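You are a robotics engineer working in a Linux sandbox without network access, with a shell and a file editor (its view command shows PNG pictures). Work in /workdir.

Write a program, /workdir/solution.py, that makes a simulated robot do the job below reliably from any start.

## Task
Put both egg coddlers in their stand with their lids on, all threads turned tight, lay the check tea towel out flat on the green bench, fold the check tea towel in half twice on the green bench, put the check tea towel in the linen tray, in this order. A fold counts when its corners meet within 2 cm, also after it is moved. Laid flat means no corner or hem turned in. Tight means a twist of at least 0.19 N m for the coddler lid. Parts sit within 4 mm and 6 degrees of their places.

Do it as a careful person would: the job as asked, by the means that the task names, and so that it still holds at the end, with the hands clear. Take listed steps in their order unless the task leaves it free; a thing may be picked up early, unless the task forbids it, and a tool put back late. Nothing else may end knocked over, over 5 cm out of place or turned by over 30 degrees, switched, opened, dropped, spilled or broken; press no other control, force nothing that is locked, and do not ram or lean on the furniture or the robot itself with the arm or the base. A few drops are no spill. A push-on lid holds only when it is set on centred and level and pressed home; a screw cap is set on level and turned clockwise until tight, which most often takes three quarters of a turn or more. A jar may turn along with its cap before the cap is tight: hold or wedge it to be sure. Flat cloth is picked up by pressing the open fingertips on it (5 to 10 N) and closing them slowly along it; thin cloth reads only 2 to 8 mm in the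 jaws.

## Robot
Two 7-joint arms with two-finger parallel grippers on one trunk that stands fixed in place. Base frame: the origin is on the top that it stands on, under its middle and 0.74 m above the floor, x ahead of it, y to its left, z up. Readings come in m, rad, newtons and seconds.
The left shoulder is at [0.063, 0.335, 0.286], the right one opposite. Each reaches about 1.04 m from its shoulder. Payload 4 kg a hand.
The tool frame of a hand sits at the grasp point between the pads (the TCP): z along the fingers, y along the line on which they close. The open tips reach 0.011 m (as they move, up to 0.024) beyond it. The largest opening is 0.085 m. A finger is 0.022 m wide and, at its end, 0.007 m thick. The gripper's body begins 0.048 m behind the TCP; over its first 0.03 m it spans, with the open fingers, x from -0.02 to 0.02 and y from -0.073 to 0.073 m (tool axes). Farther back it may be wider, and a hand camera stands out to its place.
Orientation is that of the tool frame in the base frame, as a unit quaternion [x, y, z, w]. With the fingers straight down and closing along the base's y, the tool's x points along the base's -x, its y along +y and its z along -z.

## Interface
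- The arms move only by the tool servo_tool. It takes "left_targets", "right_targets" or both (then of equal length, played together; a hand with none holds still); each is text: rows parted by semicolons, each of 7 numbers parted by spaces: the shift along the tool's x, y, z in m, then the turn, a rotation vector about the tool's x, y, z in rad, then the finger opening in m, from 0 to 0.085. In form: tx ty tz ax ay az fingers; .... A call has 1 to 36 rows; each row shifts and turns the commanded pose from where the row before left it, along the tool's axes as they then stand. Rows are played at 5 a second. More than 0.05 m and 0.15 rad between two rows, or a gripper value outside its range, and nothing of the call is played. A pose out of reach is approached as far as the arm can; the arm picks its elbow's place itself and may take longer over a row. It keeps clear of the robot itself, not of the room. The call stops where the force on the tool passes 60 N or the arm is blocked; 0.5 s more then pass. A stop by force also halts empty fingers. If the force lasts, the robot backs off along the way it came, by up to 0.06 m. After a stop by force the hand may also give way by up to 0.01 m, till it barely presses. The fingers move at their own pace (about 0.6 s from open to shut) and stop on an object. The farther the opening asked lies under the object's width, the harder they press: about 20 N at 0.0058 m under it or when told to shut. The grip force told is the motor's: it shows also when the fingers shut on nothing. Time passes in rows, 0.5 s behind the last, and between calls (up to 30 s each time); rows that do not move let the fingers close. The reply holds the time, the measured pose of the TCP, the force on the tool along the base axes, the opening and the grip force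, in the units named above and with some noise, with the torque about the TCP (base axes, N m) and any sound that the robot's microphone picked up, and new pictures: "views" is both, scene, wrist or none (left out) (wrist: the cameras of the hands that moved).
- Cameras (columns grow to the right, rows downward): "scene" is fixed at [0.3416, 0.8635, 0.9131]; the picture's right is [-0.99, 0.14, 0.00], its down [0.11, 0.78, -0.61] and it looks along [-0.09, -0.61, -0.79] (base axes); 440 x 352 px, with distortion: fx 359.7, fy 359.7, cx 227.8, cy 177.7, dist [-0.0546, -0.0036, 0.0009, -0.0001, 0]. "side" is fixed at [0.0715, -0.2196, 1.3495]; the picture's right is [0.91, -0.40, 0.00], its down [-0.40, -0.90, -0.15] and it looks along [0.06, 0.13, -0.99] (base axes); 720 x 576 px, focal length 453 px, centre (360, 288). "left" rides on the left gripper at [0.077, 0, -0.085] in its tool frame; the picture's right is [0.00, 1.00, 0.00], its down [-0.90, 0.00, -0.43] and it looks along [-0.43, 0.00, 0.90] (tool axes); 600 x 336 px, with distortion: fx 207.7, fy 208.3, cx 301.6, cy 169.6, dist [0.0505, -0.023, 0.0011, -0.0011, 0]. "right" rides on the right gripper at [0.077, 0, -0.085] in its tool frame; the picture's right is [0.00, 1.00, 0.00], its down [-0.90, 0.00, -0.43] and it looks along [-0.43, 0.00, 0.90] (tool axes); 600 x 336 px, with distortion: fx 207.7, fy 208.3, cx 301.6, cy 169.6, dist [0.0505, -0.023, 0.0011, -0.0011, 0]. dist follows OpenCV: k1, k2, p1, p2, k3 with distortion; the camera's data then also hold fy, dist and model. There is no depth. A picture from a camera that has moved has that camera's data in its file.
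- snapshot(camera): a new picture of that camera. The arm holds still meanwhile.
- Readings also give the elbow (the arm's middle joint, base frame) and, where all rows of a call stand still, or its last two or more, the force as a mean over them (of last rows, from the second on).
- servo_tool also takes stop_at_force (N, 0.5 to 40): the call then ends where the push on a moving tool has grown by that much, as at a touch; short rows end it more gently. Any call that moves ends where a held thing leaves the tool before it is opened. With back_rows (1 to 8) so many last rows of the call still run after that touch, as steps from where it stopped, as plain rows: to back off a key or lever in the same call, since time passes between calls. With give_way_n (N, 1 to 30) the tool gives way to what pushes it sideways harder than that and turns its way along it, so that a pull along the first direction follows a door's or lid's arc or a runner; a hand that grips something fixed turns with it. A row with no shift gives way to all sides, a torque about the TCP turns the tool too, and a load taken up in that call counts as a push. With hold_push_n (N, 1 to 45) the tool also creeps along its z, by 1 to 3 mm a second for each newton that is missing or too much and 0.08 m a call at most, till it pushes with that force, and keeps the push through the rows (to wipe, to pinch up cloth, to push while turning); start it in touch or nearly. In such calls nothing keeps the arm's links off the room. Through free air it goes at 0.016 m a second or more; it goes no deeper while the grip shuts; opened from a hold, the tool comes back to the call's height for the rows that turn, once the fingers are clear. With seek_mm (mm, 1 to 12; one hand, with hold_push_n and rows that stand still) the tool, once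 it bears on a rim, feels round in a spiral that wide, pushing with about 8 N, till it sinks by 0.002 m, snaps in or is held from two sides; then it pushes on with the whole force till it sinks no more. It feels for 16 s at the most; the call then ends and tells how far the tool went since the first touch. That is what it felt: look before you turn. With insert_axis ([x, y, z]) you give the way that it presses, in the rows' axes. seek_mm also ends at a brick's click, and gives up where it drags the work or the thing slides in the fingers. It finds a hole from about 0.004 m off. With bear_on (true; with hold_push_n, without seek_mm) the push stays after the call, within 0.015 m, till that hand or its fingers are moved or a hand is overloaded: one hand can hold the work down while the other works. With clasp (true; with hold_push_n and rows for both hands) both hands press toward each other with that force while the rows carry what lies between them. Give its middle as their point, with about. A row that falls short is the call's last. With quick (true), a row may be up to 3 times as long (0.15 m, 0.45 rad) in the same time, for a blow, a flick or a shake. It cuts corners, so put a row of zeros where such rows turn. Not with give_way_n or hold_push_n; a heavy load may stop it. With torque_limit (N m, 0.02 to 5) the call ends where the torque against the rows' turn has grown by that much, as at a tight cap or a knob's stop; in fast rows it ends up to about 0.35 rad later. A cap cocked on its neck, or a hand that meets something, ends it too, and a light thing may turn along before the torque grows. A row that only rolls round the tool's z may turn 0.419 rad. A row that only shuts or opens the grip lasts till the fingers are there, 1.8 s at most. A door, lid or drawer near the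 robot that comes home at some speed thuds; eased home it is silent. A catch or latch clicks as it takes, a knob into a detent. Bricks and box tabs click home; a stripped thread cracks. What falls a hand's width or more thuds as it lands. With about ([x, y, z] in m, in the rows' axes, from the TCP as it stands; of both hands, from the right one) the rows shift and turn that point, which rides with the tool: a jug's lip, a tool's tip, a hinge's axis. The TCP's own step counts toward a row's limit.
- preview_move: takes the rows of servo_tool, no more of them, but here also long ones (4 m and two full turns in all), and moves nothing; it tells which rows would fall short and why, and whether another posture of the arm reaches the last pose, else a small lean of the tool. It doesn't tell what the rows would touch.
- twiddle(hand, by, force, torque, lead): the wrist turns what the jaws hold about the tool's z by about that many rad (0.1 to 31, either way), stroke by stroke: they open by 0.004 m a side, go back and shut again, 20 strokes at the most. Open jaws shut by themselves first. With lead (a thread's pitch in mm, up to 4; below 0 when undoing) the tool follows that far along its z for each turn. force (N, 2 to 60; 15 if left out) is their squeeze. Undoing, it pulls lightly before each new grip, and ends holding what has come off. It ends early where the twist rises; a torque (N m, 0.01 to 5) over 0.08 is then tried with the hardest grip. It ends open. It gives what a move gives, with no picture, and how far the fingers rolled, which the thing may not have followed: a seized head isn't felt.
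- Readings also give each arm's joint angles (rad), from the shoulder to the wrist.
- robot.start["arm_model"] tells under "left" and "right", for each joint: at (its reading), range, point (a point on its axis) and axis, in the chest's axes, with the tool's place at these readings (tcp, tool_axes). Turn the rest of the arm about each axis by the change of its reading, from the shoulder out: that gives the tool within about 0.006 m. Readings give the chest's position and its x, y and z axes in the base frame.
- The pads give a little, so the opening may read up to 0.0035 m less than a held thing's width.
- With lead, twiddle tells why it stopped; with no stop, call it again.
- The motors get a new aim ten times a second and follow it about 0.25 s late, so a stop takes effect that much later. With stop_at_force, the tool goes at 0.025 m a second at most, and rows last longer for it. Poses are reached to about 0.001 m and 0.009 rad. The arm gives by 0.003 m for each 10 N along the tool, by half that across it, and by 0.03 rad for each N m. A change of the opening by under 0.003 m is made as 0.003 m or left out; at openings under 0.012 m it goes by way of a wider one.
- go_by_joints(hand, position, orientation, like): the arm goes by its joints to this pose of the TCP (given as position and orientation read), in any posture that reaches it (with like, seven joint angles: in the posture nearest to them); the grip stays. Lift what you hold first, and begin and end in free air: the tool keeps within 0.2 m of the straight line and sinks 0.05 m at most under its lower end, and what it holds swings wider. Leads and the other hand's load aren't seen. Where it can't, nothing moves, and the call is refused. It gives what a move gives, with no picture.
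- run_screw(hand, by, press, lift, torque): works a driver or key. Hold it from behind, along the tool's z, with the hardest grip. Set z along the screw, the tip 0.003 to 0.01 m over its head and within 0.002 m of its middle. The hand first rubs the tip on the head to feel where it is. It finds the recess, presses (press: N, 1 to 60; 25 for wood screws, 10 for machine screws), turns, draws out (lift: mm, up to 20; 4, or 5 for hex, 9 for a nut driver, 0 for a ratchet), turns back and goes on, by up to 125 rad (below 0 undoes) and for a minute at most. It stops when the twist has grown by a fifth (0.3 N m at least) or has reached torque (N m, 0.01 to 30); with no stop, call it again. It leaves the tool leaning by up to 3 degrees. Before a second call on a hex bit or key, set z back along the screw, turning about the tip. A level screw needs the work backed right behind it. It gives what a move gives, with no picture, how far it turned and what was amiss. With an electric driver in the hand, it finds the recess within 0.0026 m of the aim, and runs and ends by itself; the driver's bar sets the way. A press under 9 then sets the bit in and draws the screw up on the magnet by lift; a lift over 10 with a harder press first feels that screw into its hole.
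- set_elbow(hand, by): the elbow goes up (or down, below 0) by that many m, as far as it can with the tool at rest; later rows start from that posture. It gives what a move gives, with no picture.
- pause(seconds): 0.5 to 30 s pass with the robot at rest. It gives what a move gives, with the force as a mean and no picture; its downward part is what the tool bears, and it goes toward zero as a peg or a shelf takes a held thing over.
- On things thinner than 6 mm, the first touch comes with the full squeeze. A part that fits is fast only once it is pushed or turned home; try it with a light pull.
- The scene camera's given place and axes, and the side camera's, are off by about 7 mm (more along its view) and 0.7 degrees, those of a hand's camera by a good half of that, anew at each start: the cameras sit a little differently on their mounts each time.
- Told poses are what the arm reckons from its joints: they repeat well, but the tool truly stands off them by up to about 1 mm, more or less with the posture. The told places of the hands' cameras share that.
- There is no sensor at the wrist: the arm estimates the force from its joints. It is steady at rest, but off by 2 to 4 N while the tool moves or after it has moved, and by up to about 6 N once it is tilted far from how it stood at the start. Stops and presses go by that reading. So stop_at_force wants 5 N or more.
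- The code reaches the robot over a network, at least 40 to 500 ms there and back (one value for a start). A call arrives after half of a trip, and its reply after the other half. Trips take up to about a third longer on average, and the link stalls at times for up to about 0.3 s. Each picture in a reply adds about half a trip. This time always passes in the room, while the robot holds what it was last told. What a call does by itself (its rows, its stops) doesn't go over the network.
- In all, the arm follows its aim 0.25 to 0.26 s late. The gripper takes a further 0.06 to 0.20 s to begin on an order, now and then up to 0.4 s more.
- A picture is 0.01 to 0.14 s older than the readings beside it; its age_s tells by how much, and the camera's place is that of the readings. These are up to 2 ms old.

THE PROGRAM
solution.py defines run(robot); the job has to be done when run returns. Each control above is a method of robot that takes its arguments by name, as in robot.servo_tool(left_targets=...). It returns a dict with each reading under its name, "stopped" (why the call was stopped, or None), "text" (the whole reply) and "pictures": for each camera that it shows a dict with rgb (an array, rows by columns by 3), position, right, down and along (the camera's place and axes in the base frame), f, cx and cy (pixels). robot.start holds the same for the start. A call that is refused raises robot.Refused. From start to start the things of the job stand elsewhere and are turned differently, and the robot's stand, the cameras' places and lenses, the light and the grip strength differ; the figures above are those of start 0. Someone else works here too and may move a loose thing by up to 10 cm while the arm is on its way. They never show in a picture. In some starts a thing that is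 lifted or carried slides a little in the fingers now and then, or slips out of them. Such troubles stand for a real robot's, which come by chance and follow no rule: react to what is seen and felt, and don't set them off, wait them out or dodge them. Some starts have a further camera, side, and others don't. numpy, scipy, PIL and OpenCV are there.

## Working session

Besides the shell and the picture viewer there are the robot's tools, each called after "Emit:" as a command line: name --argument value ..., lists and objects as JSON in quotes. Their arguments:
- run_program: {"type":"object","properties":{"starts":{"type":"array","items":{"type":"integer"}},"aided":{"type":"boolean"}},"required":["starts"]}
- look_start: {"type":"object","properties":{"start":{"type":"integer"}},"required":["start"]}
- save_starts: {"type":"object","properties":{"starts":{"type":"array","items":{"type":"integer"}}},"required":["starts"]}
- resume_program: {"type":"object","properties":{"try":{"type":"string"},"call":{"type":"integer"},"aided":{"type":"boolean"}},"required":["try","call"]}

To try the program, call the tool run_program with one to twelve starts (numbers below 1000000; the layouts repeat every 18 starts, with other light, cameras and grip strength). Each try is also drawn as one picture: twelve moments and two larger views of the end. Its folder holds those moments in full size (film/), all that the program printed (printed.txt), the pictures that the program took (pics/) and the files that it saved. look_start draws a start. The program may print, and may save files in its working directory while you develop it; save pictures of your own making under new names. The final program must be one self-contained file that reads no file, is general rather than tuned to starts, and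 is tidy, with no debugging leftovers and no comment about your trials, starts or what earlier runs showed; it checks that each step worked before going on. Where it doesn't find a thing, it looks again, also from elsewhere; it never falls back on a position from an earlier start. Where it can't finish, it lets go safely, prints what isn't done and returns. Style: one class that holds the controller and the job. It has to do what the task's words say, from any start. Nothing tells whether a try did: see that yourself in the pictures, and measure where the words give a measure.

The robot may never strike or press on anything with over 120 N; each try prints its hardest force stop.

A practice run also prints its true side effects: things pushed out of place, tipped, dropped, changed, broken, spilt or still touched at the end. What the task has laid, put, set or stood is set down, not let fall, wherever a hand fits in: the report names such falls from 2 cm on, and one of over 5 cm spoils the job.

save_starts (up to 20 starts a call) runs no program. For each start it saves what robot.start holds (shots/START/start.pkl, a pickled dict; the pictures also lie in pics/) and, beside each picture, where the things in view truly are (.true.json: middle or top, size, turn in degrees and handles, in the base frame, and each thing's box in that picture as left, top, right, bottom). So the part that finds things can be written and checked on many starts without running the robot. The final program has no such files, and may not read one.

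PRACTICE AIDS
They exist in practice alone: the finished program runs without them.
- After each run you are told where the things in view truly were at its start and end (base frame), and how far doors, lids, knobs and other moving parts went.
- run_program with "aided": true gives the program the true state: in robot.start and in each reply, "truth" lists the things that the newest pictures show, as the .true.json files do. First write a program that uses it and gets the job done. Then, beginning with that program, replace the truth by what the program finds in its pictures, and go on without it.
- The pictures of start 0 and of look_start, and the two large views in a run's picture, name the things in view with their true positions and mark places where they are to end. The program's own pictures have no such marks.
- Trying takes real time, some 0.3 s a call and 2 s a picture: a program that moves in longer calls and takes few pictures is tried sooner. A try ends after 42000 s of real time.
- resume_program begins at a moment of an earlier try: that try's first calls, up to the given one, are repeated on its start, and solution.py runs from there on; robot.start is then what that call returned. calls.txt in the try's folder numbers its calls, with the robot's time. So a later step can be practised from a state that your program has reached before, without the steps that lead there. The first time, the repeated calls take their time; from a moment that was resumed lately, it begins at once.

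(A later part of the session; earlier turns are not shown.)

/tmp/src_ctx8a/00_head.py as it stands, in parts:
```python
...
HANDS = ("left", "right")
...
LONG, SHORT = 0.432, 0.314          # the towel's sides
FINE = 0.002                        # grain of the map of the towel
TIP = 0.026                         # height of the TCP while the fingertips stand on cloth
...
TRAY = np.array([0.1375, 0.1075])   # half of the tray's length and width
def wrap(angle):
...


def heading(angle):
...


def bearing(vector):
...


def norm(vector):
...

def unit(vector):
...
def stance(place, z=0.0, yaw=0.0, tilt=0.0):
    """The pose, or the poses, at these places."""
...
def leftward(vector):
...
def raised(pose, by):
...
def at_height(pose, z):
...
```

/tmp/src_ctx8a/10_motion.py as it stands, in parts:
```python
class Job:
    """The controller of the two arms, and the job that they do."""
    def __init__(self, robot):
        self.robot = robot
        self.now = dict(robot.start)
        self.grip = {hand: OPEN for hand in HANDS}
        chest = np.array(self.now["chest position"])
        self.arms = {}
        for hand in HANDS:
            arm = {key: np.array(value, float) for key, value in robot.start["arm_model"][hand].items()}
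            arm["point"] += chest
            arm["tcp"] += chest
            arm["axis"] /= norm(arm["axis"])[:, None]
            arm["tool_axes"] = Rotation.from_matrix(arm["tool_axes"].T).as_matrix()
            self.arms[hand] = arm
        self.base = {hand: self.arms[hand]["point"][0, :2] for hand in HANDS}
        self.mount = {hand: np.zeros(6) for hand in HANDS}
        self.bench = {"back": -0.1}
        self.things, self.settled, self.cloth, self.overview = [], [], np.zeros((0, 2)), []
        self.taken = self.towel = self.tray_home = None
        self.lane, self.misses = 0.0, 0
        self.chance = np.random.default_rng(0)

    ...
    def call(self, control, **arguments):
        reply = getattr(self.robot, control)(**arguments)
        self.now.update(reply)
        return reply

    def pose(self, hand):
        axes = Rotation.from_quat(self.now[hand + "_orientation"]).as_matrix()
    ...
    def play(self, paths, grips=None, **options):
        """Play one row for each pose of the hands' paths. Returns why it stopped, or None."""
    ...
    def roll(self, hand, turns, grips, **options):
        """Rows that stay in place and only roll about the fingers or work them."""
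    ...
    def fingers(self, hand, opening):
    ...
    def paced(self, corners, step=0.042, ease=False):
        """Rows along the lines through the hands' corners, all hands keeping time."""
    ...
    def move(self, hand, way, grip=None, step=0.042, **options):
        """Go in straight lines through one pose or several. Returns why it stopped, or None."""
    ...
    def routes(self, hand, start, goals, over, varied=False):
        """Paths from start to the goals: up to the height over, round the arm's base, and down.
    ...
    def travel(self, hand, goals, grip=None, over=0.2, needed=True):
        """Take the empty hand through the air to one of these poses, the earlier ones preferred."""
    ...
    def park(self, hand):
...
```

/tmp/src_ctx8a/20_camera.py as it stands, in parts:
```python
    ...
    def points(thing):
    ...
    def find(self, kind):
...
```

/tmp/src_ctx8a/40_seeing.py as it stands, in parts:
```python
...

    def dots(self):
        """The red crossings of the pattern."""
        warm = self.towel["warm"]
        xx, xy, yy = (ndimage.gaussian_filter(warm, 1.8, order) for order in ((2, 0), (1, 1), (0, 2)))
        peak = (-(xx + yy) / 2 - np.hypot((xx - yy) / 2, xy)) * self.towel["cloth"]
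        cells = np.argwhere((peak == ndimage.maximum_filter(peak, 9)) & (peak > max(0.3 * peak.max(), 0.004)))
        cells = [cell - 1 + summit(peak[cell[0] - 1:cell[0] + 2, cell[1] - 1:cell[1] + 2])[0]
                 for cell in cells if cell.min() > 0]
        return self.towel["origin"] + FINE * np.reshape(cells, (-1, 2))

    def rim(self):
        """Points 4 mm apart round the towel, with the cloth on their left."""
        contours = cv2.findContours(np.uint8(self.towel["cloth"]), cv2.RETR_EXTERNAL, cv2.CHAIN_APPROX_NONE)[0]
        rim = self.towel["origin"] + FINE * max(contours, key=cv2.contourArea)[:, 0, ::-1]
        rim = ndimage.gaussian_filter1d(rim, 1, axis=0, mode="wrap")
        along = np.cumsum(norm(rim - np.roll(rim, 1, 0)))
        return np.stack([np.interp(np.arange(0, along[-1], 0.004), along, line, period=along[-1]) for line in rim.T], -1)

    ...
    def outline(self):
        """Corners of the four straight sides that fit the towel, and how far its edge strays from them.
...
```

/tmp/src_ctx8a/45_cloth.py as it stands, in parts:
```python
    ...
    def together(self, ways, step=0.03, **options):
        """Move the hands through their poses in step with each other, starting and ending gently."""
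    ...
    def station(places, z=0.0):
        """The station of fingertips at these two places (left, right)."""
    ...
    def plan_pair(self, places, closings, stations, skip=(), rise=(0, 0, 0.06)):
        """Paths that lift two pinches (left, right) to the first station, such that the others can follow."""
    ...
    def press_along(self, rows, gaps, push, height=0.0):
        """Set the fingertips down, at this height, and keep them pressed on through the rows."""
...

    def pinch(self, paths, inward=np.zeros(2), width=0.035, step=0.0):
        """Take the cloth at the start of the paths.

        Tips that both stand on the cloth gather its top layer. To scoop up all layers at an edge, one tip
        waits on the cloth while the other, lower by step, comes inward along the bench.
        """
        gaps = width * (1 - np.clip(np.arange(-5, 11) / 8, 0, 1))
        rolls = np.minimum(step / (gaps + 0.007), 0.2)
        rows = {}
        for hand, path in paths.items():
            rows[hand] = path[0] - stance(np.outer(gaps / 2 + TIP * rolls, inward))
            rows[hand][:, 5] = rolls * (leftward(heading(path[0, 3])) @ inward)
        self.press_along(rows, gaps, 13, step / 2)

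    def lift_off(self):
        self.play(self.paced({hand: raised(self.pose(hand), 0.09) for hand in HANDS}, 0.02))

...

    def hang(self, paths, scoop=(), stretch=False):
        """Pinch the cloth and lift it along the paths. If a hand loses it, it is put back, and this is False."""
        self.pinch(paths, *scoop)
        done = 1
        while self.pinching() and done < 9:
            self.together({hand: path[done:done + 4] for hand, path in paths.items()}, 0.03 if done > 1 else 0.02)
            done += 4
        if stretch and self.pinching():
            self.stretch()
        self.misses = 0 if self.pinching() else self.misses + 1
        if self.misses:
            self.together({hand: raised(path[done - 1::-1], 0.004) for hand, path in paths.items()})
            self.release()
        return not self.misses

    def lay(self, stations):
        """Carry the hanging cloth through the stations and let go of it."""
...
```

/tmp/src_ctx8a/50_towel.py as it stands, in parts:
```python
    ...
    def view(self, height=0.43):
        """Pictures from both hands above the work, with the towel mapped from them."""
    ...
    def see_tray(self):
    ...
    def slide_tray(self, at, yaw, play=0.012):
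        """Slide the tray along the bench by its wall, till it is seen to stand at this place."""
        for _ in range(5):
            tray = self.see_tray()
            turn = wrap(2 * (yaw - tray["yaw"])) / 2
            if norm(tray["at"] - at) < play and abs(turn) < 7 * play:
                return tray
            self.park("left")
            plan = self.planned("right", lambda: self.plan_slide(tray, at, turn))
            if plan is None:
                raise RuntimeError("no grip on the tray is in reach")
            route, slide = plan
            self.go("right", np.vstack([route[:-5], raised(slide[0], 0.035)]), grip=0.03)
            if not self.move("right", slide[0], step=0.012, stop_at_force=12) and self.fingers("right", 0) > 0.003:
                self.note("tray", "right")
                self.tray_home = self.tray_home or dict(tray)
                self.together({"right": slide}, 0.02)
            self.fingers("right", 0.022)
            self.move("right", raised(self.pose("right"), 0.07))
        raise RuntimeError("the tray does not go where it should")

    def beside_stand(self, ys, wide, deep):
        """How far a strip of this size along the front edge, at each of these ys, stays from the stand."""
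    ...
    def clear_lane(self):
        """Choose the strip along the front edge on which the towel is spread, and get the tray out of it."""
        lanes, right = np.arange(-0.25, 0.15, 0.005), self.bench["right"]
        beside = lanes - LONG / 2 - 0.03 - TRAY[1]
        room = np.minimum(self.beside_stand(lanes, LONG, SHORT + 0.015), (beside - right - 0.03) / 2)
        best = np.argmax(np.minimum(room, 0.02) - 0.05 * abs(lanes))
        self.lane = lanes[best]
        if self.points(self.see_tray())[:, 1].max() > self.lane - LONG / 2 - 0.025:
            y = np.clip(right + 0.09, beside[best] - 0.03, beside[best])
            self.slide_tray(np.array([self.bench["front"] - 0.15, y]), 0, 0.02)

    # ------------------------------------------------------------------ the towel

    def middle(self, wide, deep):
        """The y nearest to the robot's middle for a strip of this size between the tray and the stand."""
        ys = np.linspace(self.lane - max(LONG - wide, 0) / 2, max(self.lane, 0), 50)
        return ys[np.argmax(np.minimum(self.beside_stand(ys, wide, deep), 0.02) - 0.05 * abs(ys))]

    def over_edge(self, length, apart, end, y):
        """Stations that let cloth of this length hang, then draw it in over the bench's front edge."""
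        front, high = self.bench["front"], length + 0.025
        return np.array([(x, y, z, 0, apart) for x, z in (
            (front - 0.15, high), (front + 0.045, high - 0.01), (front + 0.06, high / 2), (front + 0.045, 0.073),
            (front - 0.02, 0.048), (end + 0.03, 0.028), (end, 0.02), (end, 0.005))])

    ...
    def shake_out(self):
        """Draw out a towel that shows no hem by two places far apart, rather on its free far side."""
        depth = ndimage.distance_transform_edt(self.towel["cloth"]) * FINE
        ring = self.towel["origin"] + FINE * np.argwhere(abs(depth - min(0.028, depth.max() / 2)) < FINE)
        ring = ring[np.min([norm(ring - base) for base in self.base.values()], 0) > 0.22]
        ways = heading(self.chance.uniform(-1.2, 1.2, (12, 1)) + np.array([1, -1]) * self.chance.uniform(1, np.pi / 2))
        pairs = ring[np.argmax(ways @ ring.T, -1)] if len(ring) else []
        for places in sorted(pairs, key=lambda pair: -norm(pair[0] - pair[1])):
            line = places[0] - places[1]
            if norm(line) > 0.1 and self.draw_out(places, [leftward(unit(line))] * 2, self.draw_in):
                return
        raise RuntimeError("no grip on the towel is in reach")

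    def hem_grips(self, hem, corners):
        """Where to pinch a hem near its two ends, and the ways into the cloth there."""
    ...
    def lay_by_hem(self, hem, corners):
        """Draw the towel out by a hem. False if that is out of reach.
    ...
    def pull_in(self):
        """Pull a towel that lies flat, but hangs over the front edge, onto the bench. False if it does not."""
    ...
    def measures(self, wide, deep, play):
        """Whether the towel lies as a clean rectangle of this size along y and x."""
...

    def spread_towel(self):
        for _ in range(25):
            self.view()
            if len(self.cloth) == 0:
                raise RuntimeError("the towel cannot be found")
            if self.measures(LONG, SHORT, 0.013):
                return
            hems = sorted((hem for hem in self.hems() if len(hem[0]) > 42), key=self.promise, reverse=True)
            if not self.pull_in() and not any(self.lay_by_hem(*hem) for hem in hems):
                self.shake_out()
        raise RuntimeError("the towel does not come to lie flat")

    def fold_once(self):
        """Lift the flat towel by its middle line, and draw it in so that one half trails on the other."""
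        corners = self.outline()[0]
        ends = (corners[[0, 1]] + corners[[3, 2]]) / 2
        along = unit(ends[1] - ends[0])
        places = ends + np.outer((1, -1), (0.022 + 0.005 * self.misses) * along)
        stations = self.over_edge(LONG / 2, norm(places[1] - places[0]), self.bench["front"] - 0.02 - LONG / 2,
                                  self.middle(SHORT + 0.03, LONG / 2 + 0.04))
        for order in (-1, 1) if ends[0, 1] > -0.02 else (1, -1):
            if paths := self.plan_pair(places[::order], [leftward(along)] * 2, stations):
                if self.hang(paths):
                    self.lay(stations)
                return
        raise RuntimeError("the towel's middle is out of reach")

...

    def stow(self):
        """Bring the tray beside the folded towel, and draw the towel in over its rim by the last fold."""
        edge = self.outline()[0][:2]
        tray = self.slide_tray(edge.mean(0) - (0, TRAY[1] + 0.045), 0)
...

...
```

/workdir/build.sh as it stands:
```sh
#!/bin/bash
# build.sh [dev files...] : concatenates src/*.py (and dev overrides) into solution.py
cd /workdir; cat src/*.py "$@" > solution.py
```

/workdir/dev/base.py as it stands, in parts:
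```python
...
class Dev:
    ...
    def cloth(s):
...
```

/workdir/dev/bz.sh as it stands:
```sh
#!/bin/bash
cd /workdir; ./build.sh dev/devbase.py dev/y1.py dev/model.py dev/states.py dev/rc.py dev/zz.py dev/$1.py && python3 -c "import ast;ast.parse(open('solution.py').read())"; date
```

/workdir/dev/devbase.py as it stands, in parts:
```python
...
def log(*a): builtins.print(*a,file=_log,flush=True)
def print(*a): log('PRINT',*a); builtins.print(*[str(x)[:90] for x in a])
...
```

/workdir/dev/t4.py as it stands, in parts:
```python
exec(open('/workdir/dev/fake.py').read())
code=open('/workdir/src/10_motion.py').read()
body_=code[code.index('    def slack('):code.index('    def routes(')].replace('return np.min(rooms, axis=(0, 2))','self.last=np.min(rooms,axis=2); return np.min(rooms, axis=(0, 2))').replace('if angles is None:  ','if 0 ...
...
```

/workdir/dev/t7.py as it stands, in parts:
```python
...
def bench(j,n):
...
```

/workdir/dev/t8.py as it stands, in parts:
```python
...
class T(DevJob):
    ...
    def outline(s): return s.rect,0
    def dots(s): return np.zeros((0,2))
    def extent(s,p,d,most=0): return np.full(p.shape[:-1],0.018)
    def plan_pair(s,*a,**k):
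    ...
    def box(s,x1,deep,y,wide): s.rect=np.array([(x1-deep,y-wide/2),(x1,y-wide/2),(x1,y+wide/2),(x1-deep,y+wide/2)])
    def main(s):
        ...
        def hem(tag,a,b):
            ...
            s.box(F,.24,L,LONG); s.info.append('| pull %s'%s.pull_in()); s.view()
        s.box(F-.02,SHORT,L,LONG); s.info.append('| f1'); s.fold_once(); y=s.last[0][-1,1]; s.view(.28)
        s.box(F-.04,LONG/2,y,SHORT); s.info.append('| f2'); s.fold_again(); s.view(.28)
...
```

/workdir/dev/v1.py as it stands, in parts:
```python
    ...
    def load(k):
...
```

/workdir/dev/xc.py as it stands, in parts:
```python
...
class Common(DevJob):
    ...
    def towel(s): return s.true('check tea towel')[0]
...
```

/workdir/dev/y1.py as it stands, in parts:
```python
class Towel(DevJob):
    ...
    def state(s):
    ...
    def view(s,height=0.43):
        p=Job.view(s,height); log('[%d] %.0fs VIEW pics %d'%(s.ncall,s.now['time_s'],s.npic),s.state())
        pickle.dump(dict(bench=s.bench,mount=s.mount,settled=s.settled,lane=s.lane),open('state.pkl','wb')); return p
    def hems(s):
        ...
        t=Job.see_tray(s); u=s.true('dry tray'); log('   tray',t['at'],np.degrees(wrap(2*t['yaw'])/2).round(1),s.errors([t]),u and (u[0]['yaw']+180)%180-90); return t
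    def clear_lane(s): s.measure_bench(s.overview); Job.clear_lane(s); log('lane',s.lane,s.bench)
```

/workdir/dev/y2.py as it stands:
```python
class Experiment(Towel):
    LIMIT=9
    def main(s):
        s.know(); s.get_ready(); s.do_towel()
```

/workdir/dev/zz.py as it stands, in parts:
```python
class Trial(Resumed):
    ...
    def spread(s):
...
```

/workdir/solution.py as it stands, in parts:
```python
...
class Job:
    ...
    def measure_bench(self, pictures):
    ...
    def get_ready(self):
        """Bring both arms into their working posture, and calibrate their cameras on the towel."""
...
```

```bash
cd /workdir && python3 - <<'E'
import re
def sub(p,a,b):
    s=open(p).read(); assert s.count(a)==1,(p,a,s.count(a)); open(p,'w').write(s.replace(a,b))
def between(p,a,b,new):
    s=open(p).read(); i=s.index(a); k=s.index(b,i) if b else len(s); open(p,'w').write(s[:i]+new+s[k:])
C='src/45_cloth.py'; T='src/50_towel.py'; M='src/10_motion.py'
sub(M,'''        reply = getattr(self.robot, control)(**arguments)
''','''        try:
            reply = getattr(self.robot, control)(**arguments)
        except self.robot.Refused as refusal:
            raise RuntimeError(f"the robot refused {control}: {refusal}") from refusal
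''')
sub(M,"self.taken = self.towel = self.tray_home = None","self.taken = self.towel = self.tray_home = self.folds = None")
sub(M,"self.lane, self.misses = 0.0, 0","self.lane, self.lane_clear, self.misses = 0.0, False, 0")
between('src/40_seeing.py','    def dots(self):','    def rim(self):','')
between(C,'    def pinch(self','    def lift_off','''    def pinch(self, paths, width=0.035, push=13, inward=np.zeros(2), step=0.0):
        """Take the cloth at the start of the paths.

        Tips that both stand on the cloth gather its top layer, and under a hard push the next one too. To scoop
        up all layers at an edge, one tip waits on the cloth while the other, lower by step, comes inward.
        """
        gaps = np.r_[[width] * 5, np.arange(width, 0, -0.0037), 0, 0, 0]
        rolls = np.minimum(step / (gaps + 0.007), 0.2)
        rows = {}
        for hand, path in paths.items():
            rows[hand] = path[0] - stance(np.outer(gaps / 2 + TIP * rolls, inward))
            rows[hand][:, 5] = rolls * (leftward(heading(path[0, 3])) @ inward)
        self.press_along(rows, gaps, push, step / 2)

''')
sub(C,"def hang(self, paths, scoop=(), stretch=False):","def hang(self, paths, stretch=False, **grip):")
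sub(C,"self.pinch(paths, *scoop)","self.pinch(paths, **grip)")
s=open(C).read().rstrip('\n')+'''

    def fetch(self):
        """With one hand, pick the towel up by its middle, wherever it lies, and put it in the lane."""
        depth = ndimage.distance_transform_edt(self.towel["cloth"])
        spots = self.towel["origin"] + FINE * self.chance.choice(np.argwhere(depth >= 0.6 * depth.max()), 12)
        hand = HANDS[int(spots[:, 1].mean() < 0)]
        self.park(HANDS[hand == "left"])
        self.travel(hand, stance(spots, 0.11, bearing(spots - self.base[hand]) + np.linspace(0, 1.5, 12)), grip=0.05)
        self.move(hand, at_height(self.pose(hand), 0.015), step=0.01, stop_at_force=6)
        self.roll(hand, 0, np.r_[[0.05] * 4, np.linspace(0.05, 0, 12), 0, 0], hold_push_n=13)
        over = stance((self.bench["front"] - 0.1, self.lane), 0.3)
        over[3] = bearing(over[:2] - self.base[hand])
        self.move(hand, self.routes(hand, self.pose(hand), over, 0.36), step=0.03)
        self.put_cloth_down()

    def put_cloth_down(self):
        """Lower the hands that are shut to the bench, well inside its edge, and open them there."""
        lows = {hand: at_height(self.pose(hand), 0.06) for hand in HANDS if self.grip[hand] == 0}
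        if lows:
            back = max(0, max(low[0] for low in lows.values()) - self.bench["front"] + 0.2)
            for hand, low in lows.items():
                lows[hand] = np.array([at_height(low, max(self.pose(hand)[2], 0.1)), low - stance((back, 0))])
            self.play(self.paced(lows, 0.03))
            for hand in lows:
                self.fingers(hand, 0.03)
                self.move(hand, raised(self.pose(hand), 0.1))

'''
open(C,'w').write(s)
sub(T,'''                self.together({"right": slide}, 0.02)
''','''                self.play(self.paced({"right": slide}, 0.02, ease=True))
''')
sub(T,'''        """Choose the strip along the front edge on which the towel is spread, and get the tray out of it."""''','''        """Choose the strip along the front edge on which the towel is spread, and part tray and towel."""''')
between(T,"        if self.points(self.see_tray())","    # ------------------------------------------------------------------ the towel",'''        tray = self.see_tray()
        if np.sum(self.inside_tray(tray, self.cloth) > 0.012) > 10:
            self.fetch()
            return
        if self.points(tray)[:, 1].max() > self.lane - LONG / 2 - 0.025:
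            y = np.clip(right + 0.09, beside[best] - 0.03, beside[best])
            self.slide_tray(np.array([self.bench["front"] - 0.15, y]), 0, 0.02)
        self.lane_clear = True

    @staticmethod
    def inside_tray(tray, places):
        """How far these places lie inside the tray's outer edge."""
        axes = heading(tray["yaw"] + np.array([0, np.pi / 2]))
        return (TRAY - abs((places - tray["at"]) @ axes.T)).min(-1)

''')
between(T,"    def middle(self","    def over_edge",'''    def middle(self, wide, deep, aim=0.0):
        """The y nearest to aim for a strip of this size between the tray and the stand."""
        ys = np.linspace(self.lane - max(LONG - wide, 0) / 2, max(self.lane, aim), 50)
        return ys[np.argmax(np.minimum(self.beside_stand(ys, wide, deep), 0.02) - 0.05 * abs(ys - aim))]

''')
sub(T,'''                return
        raise RuntimeError("no grip on the towel is in reach")
''','''                return
        self.fetch()
''')
between(T,"    def spread_towel(self):",None,'''    def spread(self):
        """Do what brings the towel a step nearer to lying flat."""
        hems = sorted((hem for hem in self.hems() if len(hem[0]) > 42), key=self.promise, reverse=True)
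        if not self.pull_in() and not any(self.lay_by_hem(*hem) for hem in hems):
            self.shake_out()

    def fold(self, length, aim, lead, **grip):
        """Lift the towel by its middle line, and draw it in so that one half trails on the other.

        The upper half takes the shorter way round the fingers, so the grip is shifted toward it by lead.
        """
        corners = self.outline()[0]
        ends = (corners[[0, 1]] + corners[[3, 2]]) / 2
        along = unit(ends[1] - ends[0])
        places = ends + np.outer((1, -1), (0.02 + 0.004 * self.misses) * along)
        apart = norm(places[1] - places[0])
        stations = self.over_edge(length / 2, apart, self.bench["front"] - 0.02 - length / 2,
                                  self.middle(apart + 0.07, length / 2 + 0.04, aim))
        for order in (-1, 1) if ends[0, 1] > -0.02 else (1, -1):
            if paths := self.plan_pair(places[::order] + order * lead * leftward(along), [leftward(along)] * 2, stations):
                if self.hang(paths, **grip):
                    self.lay(stations)
                return
        raise RuntimeError("the towel's middle is out of reach")

    def plan_stow(self, tray):
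        """Grips on the towel's last fold, the way into the cloth there, and the stations over the tray's rim."""
        ends = self.outline()[0][[3, 0]]
        along = unit(ends[1] - ends[0])
        inward = leftward(along)
        places = ends + np.outer((1, -1), (0.021 + 0.004 * self.misses) * along) + 0.038 * inward
        across = heading(wrap(2 * tray["yaw"]) / 2 + np.pi / 2)
        pair = tray["at"] + np.outer((1, -1), leftward(across)) * norm(places[0] - places[1]) / 2
        stations = np.array([self.station(pair + aside * across, z) for aside, z in (
            (0.15, 0.15), (0.135, 0.135), (0.09, 0.1), (0.03, 0.06), (-0.03, 0.035), (-0.055, 0.025), (-0.055, 0.014))])
        return self.plan_pair(places, [inward] * 2, stations, (*self.find("tray"), tray), (0.03, 0, 0.13)), inward, stations

    def stow(self):
        """Bring the tray beside the folded towel, hang the towel by its last fold and draw it in over the rim."""
        beside = self.cloth[:, 1].min() - TRAY[1] - 0.028
        for x in sorted(np.arange(0.3, self.bench["front"] - 0.14, 0.03), key=lambda x: abs(x - 0.38)):
            if self.plan_stow(dict(at=np.array([x, beside]), yaw=0.0))[0]:
                tray = self.slide_tray(np.array([x, beside]), 0)
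                self.lane_clear = False
                self.view(0.28)
                paths, inward, stations = self.plan_stow(tray)
                if paths and self.measures(LONG / 2, SHORT / 2, 0.013):
                    if self.hang(paths, width=0.05, push=20, inward=inward, step=0.005):
                        self.lay(stations)
                    return
        raise RuntimeError("the folded towel is out of reach")

    def stowed(self):
        """Whether the towel lies inside the tray, still folded."""
        tray = self.see_tray()
        return self.inside_tray(tray, self.cloth).min() > 0.004 and self.measures(SHORT / 2 - 0.007, LONG / 2, 0.017)

    def towel_step(self):
        """Look at the towel, and do the next thing that it needs. Returns False if there is nothing left to do.

        folds counts the folds since it lay flat. What does not come out cleanly is spread out anew.
        """
        if self.folds is None:
            if not self.lane_clear:
                self.clear_lane()
                return True
            self.view()
            if len(self.cloth) == 0:
                raise RuntimeError("the towel cannot be found")
            if self.measures(LONG, SHORT, 0.013):
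                self.folds = 1
                self.fold(LONG, 0.0, 0.001, push=18)
            else:
                self.spread()
            return True
        self.view(0.28)
        if self.measures(SHORT, LONG / 2, 0.012):
            self.folds = 2
            self.fold(SHORT, 0.08, 0.0045, width=0.05, push=28)
        elif self.folds == 2 and self.measures(LONG / 2, SHORT / 2, 0.012):
            self.stow()
        elif self.folds == 2 and self.stowed():
            return False
        else:
            self.folds = None
        return True

    def do_towel(self):
        troubles = 0
        for _ in range(70):
            try:
                if not self.towel_step():
                    return
            except RuntimeError as trouble:
                print(f"Trying again: {trouble}.")
                self.put_cloth_down()
                troubles += 1
                if troubles % 3 == 0:
                    self.folds, self.lane_clear = None, False
        raise RuntimeError("the towel keeps going wrong")

    def return_tray(self):
        if self.tray_home:
            self.slide_tray(self.tray_home["at"], self.tray_home["yaw"])

''')
open('src/90_run.py','w').write('''    # ------------------------------------------------------------------ the job

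    def run(self):
        steps = [(self.get_ready, "looking round"), (self.do_coddlers, "closing the coddlers and standing them in their stand"),
                 (self.do_towel, "spreading and folding the towel and putting it in the tray"),
                 (self.return_tray, "putting the tray back")]
        try:
            while steps:
                steps[0][0]()
                steps.pop(0)
        except RuntimeError as trouble:
            print(f"Stopped, because {trouble}. Not done: {'; '.join(what for _, what in steps)}.")
        for hand in HANDS:
            try:
                self.park(hand)
            except RuntimeError as trouble:
                print(f"The {hand} hand stays where it is: {trouble}.")


def run(robot):
    Job(robot).run()
''')
p='dev/t8.py'
between(p,"        s.box(F-.02,SHORT,L,LONG); s.info","V='-v'","""        s.box(F-.02,SHORT,L,LONG); s.info.append('| f1'); s.fold(LONG,0,.001); y=s.last[0][-1,1]; s.view(.28)
        s.box(F-.03,LONG/2,y,SHORT); s.info.append('| f2 y%.2f'%y); s.fold(SHORT,.08,.0045,width=.05); y=s.last[0][-1,1]; s.view(.28)
        s.box(F-.04,SHORT/2,y,LONG/2); s.cloth=s.rect; s.info.append('| stow y%.2f'%y); s.stow(); s.return_tray()
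""")
sub(p,"    def dots(s): return np.zeros((0,2))\n","    def measures(s,*a): return True\n")
p='dev/y1.py'
between(p,"    def fold_once","    def stow","    def fold(s,n,*a,**k): log('  ACT fold%d'%(1+(n<.4))); Job.fold(s,n,*a,**k)\n    def fetch(s): log('  ACT fetch'); Job.fetch(s)\n")
E
./build.sh dev/devbase.py && (python3 dev/t8.py -q 0 1 2 3 4 5 6 7 8 > /tmp/a.txt 2>&1 &  python3 dev/t8.py -q 9 10 11 12 13 14 15 16 17 > /tmp/b.txt 2>&1; wait); cat /tmp/a.txt /tmp/b.txt
```

```text
0 ok sim 199 cpu 5 lane 0.000 | f1 24 | f2 y0.00 20 X U U | stow y0.08 19 tray(0.39,-0.16 t0.00) 19 X U U tray(0.34,-0.41 t0.00)
1 ok sim 166 cpu 5 tray(0.38,-0.49 t0.00) lane -0.105 | f1 10 | f2 y-0.06 20 | stow y0.00 19 tray(0.36,-0.24 t0.00) 19 tray(0.28,-0.39 t0.00)
2 ok sim 190 cpu 6 tray(0.38,-0.38 t0.00) lane 0.000 | f1 23 | f2 y0.00 20 X U U | stow y0.08 19 tray(0.36,-0.16 t0.00) 19 tray(0.29,-0.33 t0.00)
3 ok sim 173 cpu 6 tray(0.38,-0.50 t0.00) lane -0.120 | f1 10 | f2 y-0.06 20 | stow y0.08 19 tray(0.36,-0.16 t0.00) 19 tray(0.34,-0.37 t0.00)
4 ok sim 176 cpu 5 tray(0.38,-0.49 t0.00) lane -0.105 | f1 23 | f2 y0.00 20 | stow y0.08 19 tray(0.36,-0.16 t0.00) 19 tray(0.34,-0.41 t0.00)
5 ok sim 216 cpu 7 tray(0.42,-0.53 t0.00) lane -0.175 | f1 24 | f2 y0.00 20 X U U | stow y0.08 19 tray(0.39,-0.16 t0.00) 19 X U U tray(0.40,-0.30 t0.00)
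6 ok sim 193 cpu 6 tray(0.42,-0.52 t0.00) lane -0.140 | f1 22 | f2 y-0.09 20 X U U | stow y-0.04 9 tray(0.39,-0.28 t0.00) 9 tray(0.39,-0.39 t0.00)
7 ok sim 182 cpu 5 lane 0.000 | f1 24 | f2 y0.00 20 X U U | stow y0.08 19 tray(0.39,-0.16 t0.00) 19 tray(0.30,-0.43 t0.00)
8 ok sim 193 cpu 5 tray(0.42,-0.41 t0.00) lane -0.025 | f1 24 | f2 y0.00 20 X U U | stow y0.08 19 tray(0.39,-0.16 t0.00) 19 tray(0.31,-0.27 t0.00)
9 ok sim 192 cpu 6 tray(0.42,-0.40 t0.00) lane -0.015 | f1 24 | f2 y0.00 20 X U U | stow y0.08 19 tray(0.39,-0.17 t0.00) 19 tray(0.38,-0.29 t0.00)
10 ok sim 200 cpu 6 lane 0.000 | f1 24 | f2 y0.00 20 X U U | stow y0.08 19 tray(0.39,-0.16 t0.00) 19 X U U tray(0.30,-0.41 t0.00)
11 ok sim 193 cpu 6 tray(0.42,-0.38 t0.00) lane 0.000 | f1 24 | f2 y0.00 20 X U U | stow y0.08 19 tray(0.39,-0.16 t0.00) 19 tray(0.37,-0.27 t0.00)
12 ok sim 174 cpu 5 tray(0.38,-0.46 t0.00) lane -0.080 | f1 19 | f2 y-0.02 20 | stow y0.08 19 tray(0.36,-0.16 t0.00) 19 tray(0.34,-0.34 t0.00)
13 ok sim 194 cpu 5 tray(0.42,-0.50 t0.00) lane -0.120 | f1 24 | f2 y-0.07 20 X U U | stow y0.01 13 tray(0.39,-0.24 t0.00) 13 tray(0.35,-0.33 t0.00)
14 ok sim 163 cpu 4 tray(0.33,-0.32 t0.00) lane 0.035 | f1 10/0.05,0.05 | f2 y-0.00 19 | stow y0.08 19 tray(0.33,-0.16 t0.00) 19 tray(0.24,-0.10 t0.00)
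15 ok sim 195 cpu 6 tray(0.42,-0.45 t0.00) lane -0.065 | f1 24 | f2 y0.00 20 X U U | stow y0.08 19 tray(0.39,-0.16 t0.00) 19 tray(0.29,-0.41 t0.00)
16 ok sim 160 cpu 5 tray(0.33,-0.32 t0.00) lane 0.035 | f1 10/0.05,0.05 | f2 y-0.00 19 | stow y0.08 19 tray(0.33,-0.16 t0.00) 19 tray(0.29,-0.18 t0.00)
17 ok sim 181 cpu 6 tray(0.38,-0.56 t0.00) lane -0.210 | f1 14 | f2 y0.00 20 | stow y0.08 19 tray(0.36,-0.16 t0.00) 19 tray(0.30,-0.41 t0.00)
```

```bash
cd /workdir && cat > dev/ed.py <<'E'
def sub(p,a,b):
    s=open(p).read(); assert s.count(a)==1,(p,a,s.count(a)); open(p,'w').write(s.replace(a,b))
def between(p,a,b,new):
    s=open(p).read(); i=s.index(a); k=s.index(b,i) if b else len(s); open(p,'w').write(s[:i]+new+s[k:])
H,M,K,D,S,C,T,R=('/workdir/src/%s.py'%n for n in '00_head 10_motion 20_camera 30_coddlers 40_seeing 45_cloth 50_towel 90_run'.split())
E
python3 - <<'E'
exec(open('/workdir/dev/ed.py').read())
sub(T,'''        raise RuntimeError("the towel's middle is out of reach")''','''        self.shake_out()''')
sub(T,'''        raise RuntimeError("the folded towel is out of reach")''','''        self.fetch()''')
sub('dev/y1.py',"    def clear_lane(s): s.measure_bench(s.overview); Job","    def clear_lane(s): Job")
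sub('dev/y1.py',"settled=s.settled,lane=s.lane)","settled=s.settled,lane=s.lane,tray_home=s.tray_home)")
sub('dev/y2.py',"s.get_ready(); s.do_towel()","s.get_ready(); s.do_towel(); s.return_tray()")
open('dev/y3.py','w').write('''class Experiment(Towel):
    LIMIT=10
    def main(s):
        s.run(); log('END',s.now['time_s'],s.state())
''')
E
./build.sh dev/devbase.py dev/y1.py dev/y3.py; python3 -m pyflakes solution.py 2>/dev/null | head; python3 - <<'E'
import pickle
s=pickle.load(open('/workdir/shots/0/start.pkl','rb')); print(list(s.keys()))
E
grep -n "Refused" /workdir/dev/*.py | head
```

```text
['stopped', 'text', 'time_s', 'left_position', 'left_orientation', 'left_wrist_force', 'left_moment', 'left_finger_gap', 'left_grip_force', 'left_joint angles', 'left_elbow', 'right_position', 'right_orientation', 'right_wrist_force', 'right_moment', 'right_finger_gap', 'right_grip_force', 'right_joint angles', 'right_elbow', 'chest position', 'chest axes', 'pictures', 'arm_model']
/workdir/dev/fake.py:8:    class Refused(Exception): pass
```

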